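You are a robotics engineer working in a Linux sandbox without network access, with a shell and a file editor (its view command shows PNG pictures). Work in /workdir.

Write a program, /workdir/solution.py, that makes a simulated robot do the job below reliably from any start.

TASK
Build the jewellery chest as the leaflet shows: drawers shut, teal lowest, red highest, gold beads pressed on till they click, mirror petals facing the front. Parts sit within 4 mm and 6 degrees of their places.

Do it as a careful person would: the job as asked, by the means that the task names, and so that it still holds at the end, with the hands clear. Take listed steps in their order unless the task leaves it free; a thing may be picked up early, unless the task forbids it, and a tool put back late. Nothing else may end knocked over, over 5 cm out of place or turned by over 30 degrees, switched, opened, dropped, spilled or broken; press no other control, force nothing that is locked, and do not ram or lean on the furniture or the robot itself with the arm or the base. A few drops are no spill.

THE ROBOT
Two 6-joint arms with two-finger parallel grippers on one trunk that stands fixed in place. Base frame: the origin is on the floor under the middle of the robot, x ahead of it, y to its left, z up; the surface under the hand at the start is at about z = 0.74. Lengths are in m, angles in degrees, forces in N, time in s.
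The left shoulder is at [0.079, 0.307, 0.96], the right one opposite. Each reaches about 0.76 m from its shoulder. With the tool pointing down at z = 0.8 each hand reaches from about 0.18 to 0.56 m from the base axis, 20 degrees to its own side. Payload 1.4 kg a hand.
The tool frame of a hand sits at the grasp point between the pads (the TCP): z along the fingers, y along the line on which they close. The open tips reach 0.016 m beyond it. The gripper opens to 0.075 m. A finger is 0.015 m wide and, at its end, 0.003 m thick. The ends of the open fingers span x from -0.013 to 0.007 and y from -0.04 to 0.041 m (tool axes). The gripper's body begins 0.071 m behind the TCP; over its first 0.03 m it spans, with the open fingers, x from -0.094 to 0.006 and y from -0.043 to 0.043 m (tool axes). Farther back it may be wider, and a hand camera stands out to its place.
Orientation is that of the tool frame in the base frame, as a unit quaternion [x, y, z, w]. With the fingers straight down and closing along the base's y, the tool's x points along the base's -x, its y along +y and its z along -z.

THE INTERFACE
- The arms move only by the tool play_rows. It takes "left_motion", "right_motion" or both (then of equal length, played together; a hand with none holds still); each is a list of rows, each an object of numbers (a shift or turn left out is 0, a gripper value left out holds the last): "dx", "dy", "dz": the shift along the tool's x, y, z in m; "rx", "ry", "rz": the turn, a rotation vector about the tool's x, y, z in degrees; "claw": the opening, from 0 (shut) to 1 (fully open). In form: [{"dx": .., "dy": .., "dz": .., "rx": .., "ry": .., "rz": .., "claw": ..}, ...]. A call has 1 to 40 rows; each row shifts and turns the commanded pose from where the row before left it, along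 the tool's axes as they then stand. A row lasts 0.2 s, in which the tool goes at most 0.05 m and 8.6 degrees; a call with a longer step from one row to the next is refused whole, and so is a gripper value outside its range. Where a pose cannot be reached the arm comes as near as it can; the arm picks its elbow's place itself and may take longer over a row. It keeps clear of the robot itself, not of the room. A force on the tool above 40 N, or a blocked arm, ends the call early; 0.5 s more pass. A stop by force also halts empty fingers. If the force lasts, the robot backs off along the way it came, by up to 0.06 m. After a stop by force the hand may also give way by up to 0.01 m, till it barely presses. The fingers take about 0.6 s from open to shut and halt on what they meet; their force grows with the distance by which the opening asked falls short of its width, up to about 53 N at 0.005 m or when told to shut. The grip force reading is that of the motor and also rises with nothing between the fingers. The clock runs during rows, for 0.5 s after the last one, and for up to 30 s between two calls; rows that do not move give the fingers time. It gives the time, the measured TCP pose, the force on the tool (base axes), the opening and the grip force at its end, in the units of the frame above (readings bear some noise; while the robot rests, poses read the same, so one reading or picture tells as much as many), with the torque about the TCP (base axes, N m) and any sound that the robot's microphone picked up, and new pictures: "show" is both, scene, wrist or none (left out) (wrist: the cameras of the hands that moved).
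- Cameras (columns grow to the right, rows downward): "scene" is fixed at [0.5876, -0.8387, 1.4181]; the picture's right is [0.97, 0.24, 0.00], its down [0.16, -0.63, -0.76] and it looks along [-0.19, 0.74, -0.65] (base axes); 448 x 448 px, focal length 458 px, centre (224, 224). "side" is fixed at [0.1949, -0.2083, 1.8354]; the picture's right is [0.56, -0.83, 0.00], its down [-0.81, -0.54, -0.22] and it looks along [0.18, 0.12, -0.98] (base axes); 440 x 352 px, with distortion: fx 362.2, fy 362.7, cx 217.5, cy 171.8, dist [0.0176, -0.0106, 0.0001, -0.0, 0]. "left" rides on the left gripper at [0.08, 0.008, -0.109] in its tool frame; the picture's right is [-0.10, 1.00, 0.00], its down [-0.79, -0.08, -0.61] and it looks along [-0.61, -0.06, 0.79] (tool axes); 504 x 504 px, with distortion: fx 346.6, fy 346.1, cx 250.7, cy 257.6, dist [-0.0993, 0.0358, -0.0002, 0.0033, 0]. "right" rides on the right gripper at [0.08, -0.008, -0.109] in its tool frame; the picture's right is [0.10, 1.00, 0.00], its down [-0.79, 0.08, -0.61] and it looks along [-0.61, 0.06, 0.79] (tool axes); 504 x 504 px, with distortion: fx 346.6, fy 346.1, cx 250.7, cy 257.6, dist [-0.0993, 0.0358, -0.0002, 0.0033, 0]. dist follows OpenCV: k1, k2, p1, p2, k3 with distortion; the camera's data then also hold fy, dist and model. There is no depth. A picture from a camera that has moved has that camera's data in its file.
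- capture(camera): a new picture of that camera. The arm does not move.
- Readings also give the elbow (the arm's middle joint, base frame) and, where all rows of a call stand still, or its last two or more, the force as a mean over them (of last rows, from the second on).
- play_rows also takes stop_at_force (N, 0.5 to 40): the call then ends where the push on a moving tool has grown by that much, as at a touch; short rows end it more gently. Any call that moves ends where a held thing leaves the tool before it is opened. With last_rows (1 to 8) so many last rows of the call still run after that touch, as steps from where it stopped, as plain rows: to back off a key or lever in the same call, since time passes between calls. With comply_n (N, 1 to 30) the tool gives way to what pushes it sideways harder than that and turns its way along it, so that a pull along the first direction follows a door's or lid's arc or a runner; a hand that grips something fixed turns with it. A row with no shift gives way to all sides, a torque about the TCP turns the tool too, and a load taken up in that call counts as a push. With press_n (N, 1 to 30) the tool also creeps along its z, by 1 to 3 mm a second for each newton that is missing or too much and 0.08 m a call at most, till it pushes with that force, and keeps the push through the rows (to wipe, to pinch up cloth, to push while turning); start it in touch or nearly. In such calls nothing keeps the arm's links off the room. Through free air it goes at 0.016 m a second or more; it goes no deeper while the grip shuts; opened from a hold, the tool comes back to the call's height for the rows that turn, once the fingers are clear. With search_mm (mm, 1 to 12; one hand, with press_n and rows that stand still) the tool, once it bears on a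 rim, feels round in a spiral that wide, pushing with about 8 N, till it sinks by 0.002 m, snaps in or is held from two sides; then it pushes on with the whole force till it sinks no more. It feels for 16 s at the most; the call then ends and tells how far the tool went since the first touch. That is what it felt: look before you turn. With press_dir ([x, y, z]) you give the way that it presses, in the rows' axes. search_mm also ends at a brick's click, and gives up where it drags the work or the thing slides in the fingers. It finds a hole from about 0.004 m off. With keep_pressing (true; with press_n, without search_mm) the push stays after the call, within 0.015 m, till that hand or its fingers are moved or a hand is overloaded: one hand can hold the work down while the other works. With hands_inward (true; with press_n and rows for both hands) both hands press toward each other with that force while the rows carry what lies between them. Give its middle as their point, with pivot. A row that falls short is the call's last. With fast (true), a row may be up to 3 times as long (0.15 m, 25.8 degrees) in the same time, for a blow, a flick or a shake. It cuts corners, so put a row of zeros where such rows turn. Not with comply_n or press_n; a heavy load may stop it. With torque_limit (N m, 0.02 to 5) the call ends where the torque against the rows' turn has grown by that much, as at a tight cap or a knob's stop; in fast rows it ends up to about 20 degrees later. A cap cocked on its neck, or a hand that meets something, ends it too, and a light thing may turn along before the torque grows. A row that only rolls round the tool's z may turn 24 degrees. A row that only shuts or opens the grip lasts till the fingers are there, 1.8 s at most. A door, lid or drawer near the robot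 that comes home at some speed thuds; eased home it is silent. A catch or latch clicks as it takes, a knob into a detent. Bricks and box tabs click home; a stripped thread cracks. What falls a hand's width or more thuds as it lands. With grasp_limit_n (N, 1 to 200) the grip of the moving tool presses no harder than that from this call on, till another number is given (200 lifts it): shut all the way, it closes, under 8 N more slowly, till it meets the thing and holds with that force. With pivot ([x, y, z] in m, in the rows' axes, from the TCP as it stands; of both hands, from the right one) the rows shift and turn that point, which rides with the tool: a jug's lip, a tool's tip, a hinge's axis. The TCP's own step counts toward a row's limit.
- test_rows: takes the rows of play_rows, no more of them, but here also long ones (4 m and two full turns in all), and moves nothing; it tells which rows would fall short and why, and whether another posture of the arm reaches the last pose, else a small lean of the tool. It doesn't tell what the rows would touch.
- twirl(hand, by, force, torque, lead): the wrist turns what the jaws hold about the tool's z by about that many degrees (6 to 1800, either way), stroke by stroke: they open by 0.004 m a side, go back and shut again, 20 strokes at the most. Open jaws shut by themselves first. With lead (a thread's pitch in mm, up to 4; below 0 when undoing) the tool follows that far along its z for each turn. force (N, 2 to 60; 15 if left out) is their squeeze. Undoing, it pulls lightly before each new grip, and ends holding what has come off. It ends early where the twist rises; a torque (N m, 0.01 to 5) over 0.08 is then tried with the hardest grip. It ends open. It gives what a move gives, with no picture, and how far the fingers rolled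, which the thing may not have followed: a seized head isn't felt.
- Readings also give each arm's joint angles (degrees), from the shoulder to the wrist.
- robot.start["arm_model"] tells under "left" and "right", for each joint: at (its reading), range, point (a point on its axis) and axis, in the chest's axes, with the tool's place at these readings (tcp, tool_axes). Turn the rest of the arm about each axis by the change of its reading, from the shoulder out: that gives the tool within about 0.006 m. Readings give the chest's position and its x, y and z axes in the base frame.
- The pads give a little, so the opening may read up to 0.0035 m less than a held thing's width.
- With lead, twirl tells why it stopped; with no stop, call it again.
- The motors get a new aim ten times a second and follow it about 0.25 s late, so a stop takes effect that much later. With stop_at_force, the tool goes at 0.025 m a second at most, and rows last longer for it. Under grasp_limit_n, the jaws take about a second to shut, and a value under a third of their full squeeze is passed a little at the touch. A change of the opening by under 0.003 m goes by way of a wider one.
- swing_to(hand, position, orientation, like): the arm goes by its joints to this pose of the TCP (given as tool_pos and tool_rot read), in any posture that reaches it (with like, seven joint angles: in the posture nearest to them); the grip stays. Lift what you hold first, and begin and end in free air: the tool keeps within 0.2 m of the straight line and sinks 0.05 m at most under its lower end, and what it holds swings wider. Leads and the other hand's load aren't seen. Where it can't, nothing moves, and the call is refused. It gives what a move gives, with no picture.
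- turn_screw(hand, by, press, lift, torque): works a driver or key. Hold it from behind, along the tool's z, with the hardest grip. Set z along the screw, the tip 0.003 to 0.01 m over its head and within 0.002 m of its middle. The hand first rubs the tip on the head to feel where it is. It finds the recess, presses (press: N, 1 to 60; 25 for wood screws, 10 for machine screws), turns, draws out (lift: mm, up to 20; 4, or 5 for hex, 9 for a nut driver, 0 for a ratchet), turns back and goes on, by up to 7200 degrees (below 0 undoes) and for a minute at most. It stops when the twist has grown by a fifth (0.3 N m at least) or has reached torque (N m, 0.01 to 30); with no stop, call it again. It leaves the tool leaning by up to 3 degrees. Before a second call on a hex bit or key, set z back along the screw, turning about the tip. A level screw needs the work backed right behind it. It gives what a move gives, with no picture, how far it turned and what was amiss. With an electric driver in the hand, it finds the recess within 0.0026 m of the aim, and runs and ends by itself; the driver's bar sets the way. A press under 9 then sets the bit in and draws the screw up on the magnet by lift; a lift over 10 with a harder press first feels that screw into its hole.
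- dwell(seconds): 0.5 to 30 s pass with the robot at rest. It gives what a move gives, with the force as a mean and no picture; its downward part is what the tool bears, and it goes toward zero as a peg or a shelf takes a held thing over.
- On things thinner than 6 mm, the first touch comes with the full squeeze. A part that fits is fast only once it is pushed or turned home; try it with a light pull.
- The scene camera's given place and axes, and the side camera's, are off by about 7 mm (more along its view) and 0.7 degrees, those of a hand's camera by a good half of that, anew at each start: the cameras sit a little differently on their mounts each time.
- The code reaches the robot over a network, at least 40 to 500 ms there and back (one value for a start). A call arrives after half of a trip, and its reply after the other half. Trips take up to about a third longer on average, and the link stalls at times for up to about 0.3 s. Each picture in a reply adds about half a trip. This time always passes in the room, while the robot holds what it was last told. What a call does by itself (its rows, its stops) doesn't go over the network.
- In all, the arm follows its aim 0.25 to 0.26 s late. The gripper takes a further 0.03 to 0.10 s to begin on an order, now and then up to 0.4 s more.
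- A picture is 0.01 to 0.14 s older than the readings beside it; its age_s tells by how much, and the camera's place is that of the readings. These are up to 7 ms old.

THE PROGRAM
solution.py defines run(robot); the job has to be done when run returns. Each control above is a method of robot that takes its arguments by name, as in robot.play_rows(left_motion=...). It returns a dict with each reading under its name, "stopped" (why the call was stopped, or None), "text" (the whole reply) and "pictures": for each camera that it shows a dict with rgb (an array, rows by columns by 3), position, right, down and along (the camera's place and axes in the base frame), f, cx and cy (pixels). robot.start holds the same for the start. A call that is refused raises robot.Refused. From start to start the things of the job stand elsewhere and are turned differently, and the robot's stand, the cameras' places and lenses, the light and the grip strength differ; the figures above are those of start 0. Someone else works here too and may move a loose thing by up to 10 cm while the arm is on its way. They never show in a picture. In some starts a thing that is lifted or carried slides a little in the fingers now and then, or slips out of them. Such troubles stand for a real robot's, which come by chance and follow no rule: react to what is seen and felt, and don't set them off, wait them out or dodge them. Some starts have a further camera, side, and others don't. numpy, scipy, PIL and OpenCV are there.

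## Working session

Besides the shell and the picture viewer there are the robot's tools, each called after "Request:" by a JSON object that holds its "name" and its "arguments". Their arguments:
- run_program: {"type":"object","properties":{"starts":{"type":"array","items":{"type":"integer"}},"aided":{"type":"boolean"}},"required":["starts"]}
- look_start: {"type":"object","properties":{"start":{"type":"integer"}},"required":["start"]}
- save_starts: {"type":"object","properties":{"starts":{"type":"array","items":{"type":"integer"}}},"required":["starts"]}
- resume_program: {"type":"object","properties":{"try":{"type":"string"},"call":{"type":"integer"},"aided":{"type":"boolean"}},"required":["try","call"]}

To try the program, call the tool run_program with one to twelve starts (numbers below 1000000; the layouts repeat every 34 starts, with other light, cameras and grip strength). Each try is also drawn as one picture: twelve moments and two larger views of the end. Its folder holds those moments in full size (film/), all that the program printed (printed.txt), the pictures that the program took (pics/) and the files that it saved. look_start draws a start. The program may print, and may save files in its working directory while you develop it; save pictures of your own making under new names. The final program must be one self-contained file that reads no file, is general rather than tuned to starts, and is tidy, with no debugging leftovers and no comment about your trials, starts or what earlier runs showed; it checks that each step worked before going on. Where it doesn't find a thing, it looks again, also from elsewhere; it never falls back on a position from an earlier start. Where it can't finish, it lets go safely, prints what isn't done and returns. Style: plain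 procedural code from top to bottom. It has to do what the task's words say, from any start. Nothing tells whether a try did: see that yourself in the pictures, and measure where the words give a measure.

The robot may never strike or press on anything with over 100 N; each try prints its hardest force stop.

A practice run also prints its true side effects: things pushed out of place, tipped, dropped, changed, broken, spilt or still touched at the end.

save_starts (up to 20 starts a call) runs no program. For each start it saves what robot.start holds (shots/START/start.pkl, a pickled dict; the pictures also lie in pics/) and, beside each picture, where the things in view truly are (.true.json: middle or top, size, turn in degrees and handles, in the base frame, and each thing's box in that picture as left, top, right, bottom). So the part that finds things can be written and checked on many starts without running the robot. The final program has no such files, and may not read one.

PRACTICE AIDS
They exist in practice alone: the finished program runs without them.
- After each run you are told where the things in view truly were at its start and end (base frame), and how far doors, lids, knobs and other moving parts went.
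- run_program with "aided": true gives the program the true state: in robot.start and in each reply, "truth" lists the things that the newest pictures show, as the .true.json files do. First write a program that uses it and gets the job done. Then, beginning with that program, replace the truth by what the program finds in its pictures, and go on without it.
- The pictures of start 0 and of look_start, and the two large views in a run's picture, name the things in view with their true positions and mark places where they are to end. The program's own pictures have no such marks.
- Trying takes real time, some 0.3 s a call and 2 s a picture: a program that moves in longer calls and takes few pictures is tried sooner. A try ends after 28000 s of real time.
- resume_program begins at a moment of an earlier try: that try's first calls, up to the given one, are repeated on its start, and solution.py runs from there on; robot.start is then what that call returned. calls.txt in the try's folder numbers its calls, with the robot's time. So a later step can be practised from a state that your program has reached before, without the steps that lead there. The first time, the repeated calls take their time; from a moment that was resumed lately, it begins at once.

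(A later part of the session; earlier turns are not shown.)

View /workdir/tmp/a.png

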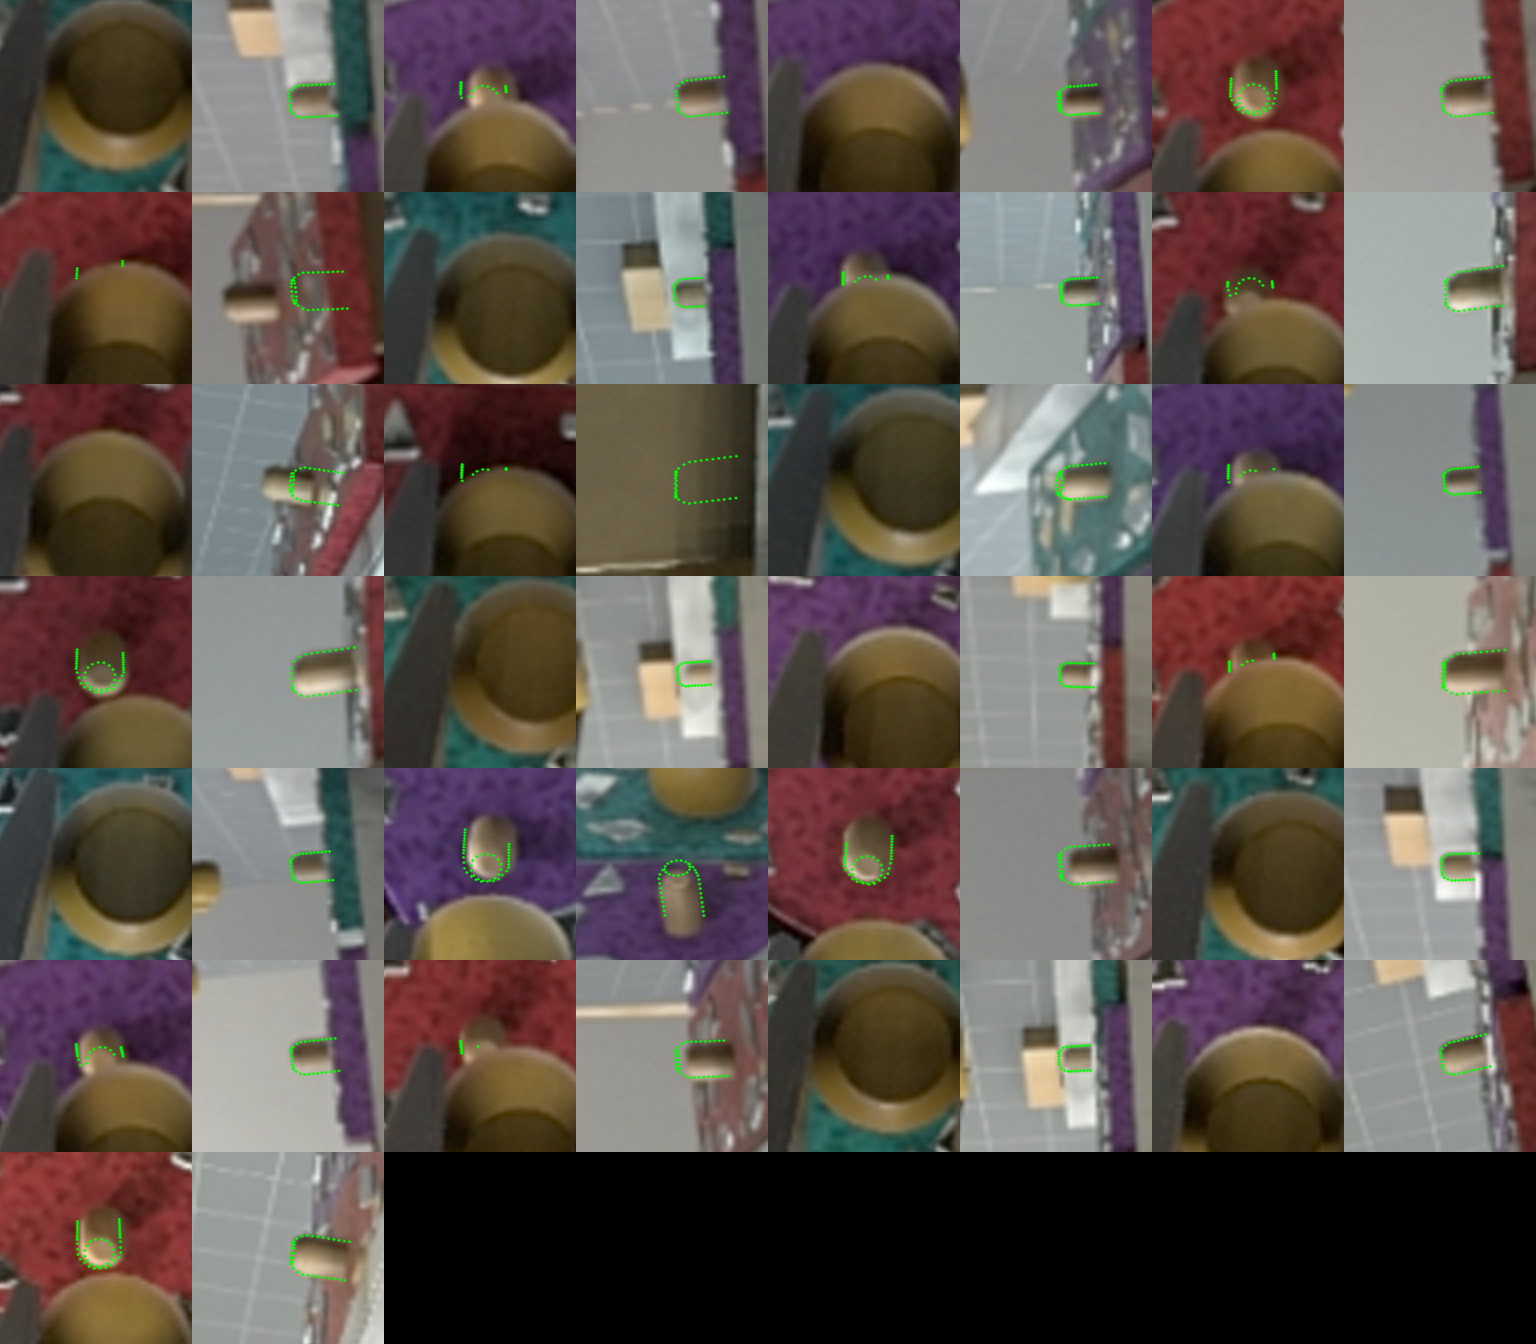

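```bash
cd /workdir && wc -l src/*.py && cat src/a_geom.py src/b_arm.py src/c_view.py
```

```text
   80 src/a_geom.py
  127 src/b_arm.py
  119 src/c_view.py
  102 src/d_shape.py
   81 src/e_parts.py
  269 src/f_move.py
  143 src/g_look.py
  129 src/h_fit.py
  102 src/i_find.py
   36 src/j_survey.py
  170 src/k_plan.py
  371 src/l_act.py
   82 src/m_run.py
 1811 total
import numpy as np
import cv2
from scipy import ndimage
from scipy.spatial import ConvexHull
from scipy.spatial.transform import Rotation

# Lengths are in mm, angles in degrees, poses are 4 x 4 matrices.  The work frame is that of the
# project board: the origin lies on its surface under the middle of the plinth's jig, x points
# away from the robot and z up.

HANDS = ("left", "right")
OTHER = {"left": "right", "right": "left"}
X, Y, Z = np.eye(3)


# ---------------------------------------------------------------- poses (single or stacked)

def turn(vector):
    """Rotation matrix of a rotation vector."""
    vector = np.array(vector, float)
    return Rotation.from_rotvec(vector.reshape(-1, 3), degrees=True).as_matrix().reshape(vector.shape + (3,))


def turn_of(R):
    """Rotation vector of a rotation matrix."""
    return Rotation.from_matrix(R[..., :3, :3].reshape(-1, 3, 3)).as_rotvec(degrees=True).reshape(R.shape[:-2] + (3,))


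def pose(position=(0, 0, 0), R=np.eye(3)):
    position = np.asarray(position, float)
    T = np.zeros(np.broadcast_shapes(position.shape[:-1], R.shape[:-2]) + (4, 4))
    T[..., :3, :3], T[..., :3, 3], T[..., 3, 3] = R, position, 1
    return T


def inverse(T):
    return np.linalg.inv(T)


def apply(T, points):
    points = np.asarray(points, float)
    return points @ T[..., :3, :3].swapaxes(-1, -2) + (T[..., :3, 3] if T.ndim == 2 else T[..., None, :3, 3])


def shifted(T, shift):
    return pose(T[..., :3, 3] + shift, T[..., :3, :3])


def nudged(T, step):
    """T shifted by step[:3] and turned about its own origin by step[3:], in the outer axes."""
    step = np.asarray(step, float)
    return pose(T[..., :3, 3] + step[..., :3], turn(step[..., 3:]) @ T[..., :3, :3])


def difference(A, B):
    """The step that nudges B to A."""
    return np.concatenate([A[..., :3, 3] - B[..., :3, 3],
                           turn_of(A[..., :3, :3] @ B[..., :3, :3].swapaxes(-1, -2))], -1)


def length(vector):
    return np.linalg.norm(vector, axis=-1)


def unit(vector):
    return vector / length(vector)[..., None]


def cross(a, b):
    """Cross product along the last axis; much quicker than numpy's for small arrays."""
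    return a[..., [1, 2, 0]] * b[..., [2, 0, 1]] - a[..., [2, 0, 1]] * b[..., [1, 2, 0]]


def tool_pose(position, yaw=0.0, pitch=0.0, roll=0.0):
    """Fingers down, pitched away from the hand camera, then turned about the vertical."""
    return pose(position, turn(Z * yaw) @ turn(-Y * pitch) @ turn(X * roll) @ np.diag([-1.0, 1, -1]))


def part_pose(position, yaw=0.0):
    return pose(position, turn(Z * yaw))


# ---------------------------------------------------------------- the arms and their errors

# Joint angles count from the posture with the upper arm upright and the forearm and the fingers
# pointing ahead.  LINKS leads from each joint to the next in that posture, and last to the TCP.
AXES = np.array([Z, Y, Y, Y, Z, X])
LINKS = np.array([[20, 0, 0], [0, 0, 264], [245, 0, 60], [74, 0, 0], [0, 0, 0], [166.3, 0, -44]])
TOOL = turn(Y * 90)
# The elbow is kept well bent: nearly straight, it is not where its reading says.
LIMITS = np.array([[-140, 140], [-88, 118], [-54, 85], [-88, 88], [-88, 88], [-118, 118]])
STRAIGHT_ELBOW = -76.2

# What is learnt about an arm from its camera's pictures, with its spread before the first one:
# joint offsets, sag per N m, place and tilt of the arm's base, and the camera's seat on the hand.
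OFFSET, SAG, BASE, SEAT = slice(0, 6), slice(6, 12), slice(12, 18), slice(18, 24)
USUAL_ERROR = np.r_[np.zeros(6), 0, 0.04, 0.08, 0.3, 1.0, 0, np.zeros(12)]
ERROR_SPREAD = np.r_[0.7, 0.8, 0.8, 3.5, 2, 3, 0.001, 0.04, 0.06, 0.3, 0.5, 0.001,
                     80, 100, 8, 0.5, 1.0, 1.5, 4, 4, 4, 0.4, 0.4, 0.4]


def new_arm(start, hand):
    chest = pose(1000 * np.array(start["chest position"]), np.array(start["chest axes"], float).T)
    foot = apply(chest, 1000 * np.array(start["arm_model"][hand]["point"][0]) * [1, 1, 0])
    reading = read_pose(start, hand)
    return {"name": hand, "foot": pose(foot, turn(turn_of(chest))), "board": np.eye(4),
            "camera": inverse(reading) @ given_pose(start["pictures"][hand]),
            "error": USUAL_ERROR.copy(), "usual": USUAL_ERROR.copy(), "doubt": np.diag(ERROR_SPREAD ** 2),
            "spread": ERROR_SPREAD.copy(), "sightings": []}


def read_pose(reply, hand):
    return pose(1000 * np.array(reply[hand + "_tool_pos"]), Rotation.from_quat(reply[hand + "_tool_rot"]).as_matrix())


def given_pose(picture):
    axes = np.array([picture["right"], picture["down"], picture["along"]], float).T
    return pose(1000 * np.array(picture["position"], float), turn(turn_of(axes)))


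def forward(base, q):
    """Tool pose at joint angles q, and the pose of each link with its origin in its joint."""
    turns, T, links = pose(R=turn(np.asarray(q)[..., None] * AXES)), base, []
    for i in range(6):
        links.append(T @ turns[..., i, :, :])
        T = links[-1] @ pose(LINKS[i])
    return T @ pose(R=TOOL), np.stack(links, -3)


def joints_for(base, T):
    """Joint angles for a tool pose.  Beyond reach the elbow's angle goes on past straight."""
    T = inverse(base) @ T @ pose(R=TOOL.T) @ pose(-LINKS[5])
    x, y, z = np.moveaxis(T[..., :3, 3], -1, 0)
    swivel = np.degrees(np.arctan2(y, x))
    R = turn(-swivel[..., None] * Z) @ T[..., :3, :3]
    dip, side = np.arctan2(-R[..., 2, 0], R[..., 0, 0]), np.arcsin(np.clip(R[..., 1, 0], -1, 1))
    roll = np.arctan2(-R[..., 1, 2], R[..., 1, 1])
    out, up = np.hypot(x, y) - LINKS[0, 0] - LINKS[3, 0] * np.cos(dip), z + LINKS[3, 0] * np.sin(dip)
    upper, fore = length(LINKS[1]), length(LINKS[2])
    cosine = (out ** 2 + up ** 2 - upper ** 2 - fore ** 2) / (2 * upper * fore)
    bend = np.arccos(np.clip(cosine, -1, 1))
    shoulder = np.degrees(np.arctan2(out, up) - np.arctan2(fore * np.sin(bend), upper + fore * np.cos(bend)))
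    elbow = np.degrees(bend) + STRAIGHT_ELBOW
    return np.stack([swivel, shoulder, elbow - 100 * np.maximum(cosine - 1, 0), np.degrees(dip) - shoulder - elbow,
                     np.degrees(side), np.degrees(roll)], -1)


def reach_of(q):
    """How far the wrist is from the first joint's axis.  Near that axis the arm moves erratically."""
    dips = np.radians(np.cumsum(q[..., 1:4], -1))
    return LINKS[0, 0] + np.cos(dips) @ LINKS[1:4, 0] + np.sin(dips) @ LINKS[1:4, 2]


def gravity_torques(q):
    tool, links = forward(np.eye(4), q)
    points, axes = links[..., :3, 3], (links[..., :3, :3] @ AXES[..., None])[..., 0]
    shares = np.array([[0, .5, .5, 0, 0, 0], [0, 0, .5, .5, 0, 0], [0, 0, 0, .3, .7, 0], [0, 0, 0, 0, 0, 1]])
    centres = np.concatenate([shares @ points, apply(tool, [[-40, 0, -90]])], -2)
    borne = np.triu(np.ones((6, 5)), -1) * 9.81 * np.array([1.3, 1.0, 0.4, 0.4, 0.6])
    return (axes * cross(borne @ centres - borne.sum(1)[:, None] * points, -Z)).sum(-1) / 1000


def true_base(arm):
    return inverse(arm["board"]) @ nudged(arm["foot"], arm["error"][BASE])


def bend_of(arm, q):
    """How far the joints truly are from their readings."""
    return arm["error"][OFFSET] + arm["error"][SAG] * gravity_torques(q)


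def camera_seat(arm):
    return nudged(np.eye(4), arm["error"][SEAT]) @ arm["camera"]


def twists(points, axes, at):
    """Shift of the point `at` and turn, per degree about each of the axes (as columns)."""
    return np.vstack([np.radians(cross(axes, at - points)).T, axes.T])


def true_camera(arm, q):
    """The camera's pose in the work frame at joint angles as read, and its slopes by the errors."""
    base = true_base(arm)
    tool, links = forward(base, q + bend_of(arm, q))
    camera = tool @ camera_seat(arm)
    by_joint = twists(links[:, :3, 3], (links[:, :3, :3] @ AXES[..., None])[..., 0], camera[:3, 3])
    outer = inverse(arm["board"])[:3, :3]
    by_base, by_seat = (np.hstack([np.vstack([R, 0 * R]), twists(T[None, :3, 3], R.T, camera[:3, 3])])
                        for T, R in ((base, outer), (tool, tool[:3, :3])))
    return camera, np.hstack([by_joint, by_joint * gravity_torques(q), by_base, by_seat])


def learn_errors(arm):
    """Fits the arm's errors to all sightings: camera poses found on the board, with their weights."""
    for _ in range(4):
        H = np.diag(arm["spread"] ** -2.0)
        g = H @ (arm["usual"] - arm["error"])
        for q, seen, weight in arm["sightings"]:
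            camera, A = true_camera(arm, q)
            miss = difference(seen, camera)
            trust = 1 / (1 + miss @ weight @ miss / 30) if len(arm["sightings"]) > 4 else 1
            H, g = H + trust * A.T @ weight @ A, g + trust * A.T @ weight @ miss
        step = np.linalg.solve(H, g)
        arm["error"] = arm["error"] + step
        if np.abs(step).max() < 0.2:
            break
    arm["doubt"] = np.linalg.inv(H)


# ---------------------------------------------------------------- pictures

GRID = 20.0
GRID_PHASE = np.array([2.0, 0.0])


def new_view(picture):
    """A picture with its lens data, and the camera's pose in the robot's frame as it is given."""
    lens = np.array([[picture["f"], 0, picture["cx"]], [0, picture.get("fy", picture["f"]), picture["cy"]], [0, 0, 1.0]])
    rgb = np.ascontiguousarray(picture["rgb"][..., :3])
    return {"rgb": rgb, "log": np.log(cv2.GaussianBlur(rgb.astype(np.float32), (0, 0), 0.7) + 12),
            "lens": lens, "dist": np.array(picture.get("dist", np.zeros(5)), float),
            "given": given_pose(picture)}


def rays_of(view, pixels):
    """Directions, in the camera's axes, in which these pixels look."""
    flat = cv2.undistortPointsIter(np.asarray(pixels, float).reshape(-1, 1, 2), view["lens"], view["dist"],
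                                   None, None, (3, 20, 1e-9)).reshape(-1, 2)
    return np.c_[flat, np.ones(len(flat))]


def pixels_of(view, points, camera=None):
    """Where points of the work frame show in the picture."""
    local = apply(inverse(view["pose"] if camera is None else camera), points)
    depth = np.maximum(local[..., 2], 1.0)
    x, y = local[..., 0] / depth, local[..., 1] / depth
    (k1, k2, p1, p2, k3), lens = view["dist"], view["lens"]
    r2 = np.minimum(x * x + y * y, 2.0)
    scale = 1 + r2 * (k1 + r2 * (k2 + r2 * k3))
    return np.stack([lens[0, 0] * (x * scale + 2 * p1 * x * y + p2 * (r2 + 2 * x * x)) + lens[0, 2],
                     lens[1, 1] * (y * scale + 2 * p2 * x * y + p1 * (r2 + 2 * y * y)) + lens[1, 2]], -1)


def sample(image, pixels):
    """Interpolated values of an image at an array of pixels."""
    pixels = np.asarray(pixels, np.float32)
    flat = pixels.reshape(-1, 2)
    flat = np.pad(flat, ((0, -len(flat) % 256 or 256), (0, 0))).reshape(-1, 256, 2)
    values = cv2.remap(image, flat[..., 0], flat[..., 1], cv2.INTER_LINEAR, borderMode=cv2.BORDER_REPLICATE)
    return values.reshape((-1,) + image.shape[2:])[:pixels.size // 2].reshape(pixels.shape[:-1] + image.shape[2:])


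def in_picture(view, pixels, margin=3):
    rows, columns = view["rgb"].shape[:2]
    return ((pixels > margin) & (pixels < np.array([columns, rows]) - 1 - margin)).all(-1)


def pale_lines(view):
    """Points on thin pale lines over an even, cool ground, with the lines' normals."""
    grey = np.log(view["rgb"].astype(np.float32).mean(2) + 8)
    gx, gy, xx, xy, yy = (ndimage.gaussian_filter(grey, 1.2, order=order)
                          for order in ((0, 1), (1, 0), (0, 2), (1, 1), (2, 0)))
    half = np.hypot((xx - yy) / 2, xy)
    across, along = (xx + yy) / 2 - half, (xx + yy) / 2 + half
    angle = np.arctan2(2 * xy, xx - yy) / 2 + np.pi / 2
    nx, ny = np.cos(angle), np.sin(angle)
    offset = -(gx * nx + gy * ny) / np.minimum(across, -1e-6)
    crest = (across < -0.008) & (np.abs(along) < -0.35 * across) & (np.abs(offset) * np.maximum(abs(nx), abs(ny)) <= 0.5)
    rows, columns = np.nonzero(crest)
    normals = np.c_[nx[crest], ny[crest]]
    pixels = np.c_[columns, rows] + offset[crest][:, None] * normals
    one, middle, two = (sample(view["log"], pixels + side * normals) for side in (-3.5, 0, 3.5))
    ground = (one + two) / 2
    contrast = (middle - ground).mean(1)
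    good = (in_picture(view, pixels, 4) & (np.abs(one - two).max(1) < 0.09) & (contrast > 0.025) & (contrast < 0.5)
            & (ground[:, 0] - ground[:, 2] < 0.25))
    return pixels[good], normals[good]


def grid_fit(view, pixels, normals, guess, spread):
    """The camera's pose from the board's grid, up to whole squares, and its weight matrix.

    spread tells how far off the guess may be in mm and degrees.  Gives None without enough grid."""
    if len(pixels) < 80:
        return None
    rays = rays_of(view, pixels)
    planes = unit(cross(rays, rays_of(view, pixels + normals[:, ::-1] * [-1, 1])))
    R, centre = guess[:3, :3], guess[:3, 3].copy()
    for width in np.geomspace(max(0.04, np.radians(3 * spread[1])), 0.03, 10):
        outer = planes @ R.T
        across = (np.abs(outer[:, 1]) > np.abs(outer[:, 0])).astype(int)
        miss, A = outer[np.arange(len(outer)), 1 - across], cross(outer, np.eye(3)[1 - across])
        trust, prior = (1 + (miss / width) ** 2) ** -2, 100 / spread[1] ** 4
        pull = prior * np.radians(turn_of(R @ guess[:3, :3].T))
        R = turn(-np.degrees(np.linalg.solve(A.T @ (A * trust[:, None]) + prior * np.eye(3), A.T @ (trust * miss) + pull))) @ R
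    outer = rays @ R.T
    keep = (np.abs(miss) < 0.12) & (outer[:, 2] < -0.15 * length(outer))
    rays, across, slopes = rays[keep], across[keep], outer[keep, :2] / -outer[keep, 2:]
    if len(rays) < 80:
        return None
    apart = length(slopes[::len(rays) // 40, None] - slopes) * centre[2]
    apart = apart[np.minimum(*[((apart < 45) & (across == k)).sum(1) for k in (0, 1)]).argmax()]
    heights = centre[2] + np.arange(-3 * spread[0], 3 * spread[0] + 0.1, 0.5)
    waves = np.stack([np.exp(2j * np.pi / GRID * heights[:, None] * slopes[(apart < 60) & (across == k), k]).sum(1)
                      for k in (0, 1)], 1)
    best = np.abs(waves).sum(1).argmax()
    place = GRID_PHASE - np.angle(waves[best]) * GRID / (2 * np.pi)
    centre = np.r_[place + GRID * np.round((centre[:2] - place) / GRID), heights[best]]
    each, phase, direction = np.arange(len(rays)), GRID_PHASE[across], np.eye(3)[1 - across]
    for reach, width in zip((60, 60, 80, 110, 150, 200, 280, 900, 900, 900), (6, 4, 4, 3, 3, 3, 3, 2, 1.5, 1.5)):
        outer = rays @ R.T
        hit = centre[across] - centre[2] * outer[each, across] / outer[:, 2]
        to_line = np.zeros_like(outer)
        to_line[each, across], to_line[:, 2] = np.round((hit - phase) / GRID) * GRID + phase - centre[across], -centre[2]
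        plane = cross(to_line, direction)
        scale = view["lens"][0, 0] / length((plane @ R)[:, :2])
        miss = (plane * outer).sum(1) * scale
        A = np.c_[cross(outer, direction), np.radians(cross(outer, plane))] * scale[:, None]
        trust = np.clip(1 - (miss / width) ** 2, 0, 1) ** 2 * (apart < reach)
        H = A.T @ (A * trust[:, None])
        step = -np.linalg.solve(H + np.diag([0.02] * 3 + [1.0] * 3), A.T @ (trust * miss))
        centre, R = centre + step[:3], turn(step[3:]) @ R
    hits = np.abs(miss) < 0.8
    if hits.mean() < 0.75 or min((hits & (across == k)).sum() for k in (0, 1)) < 30:
        return None
    return pose(centre, R), H
```

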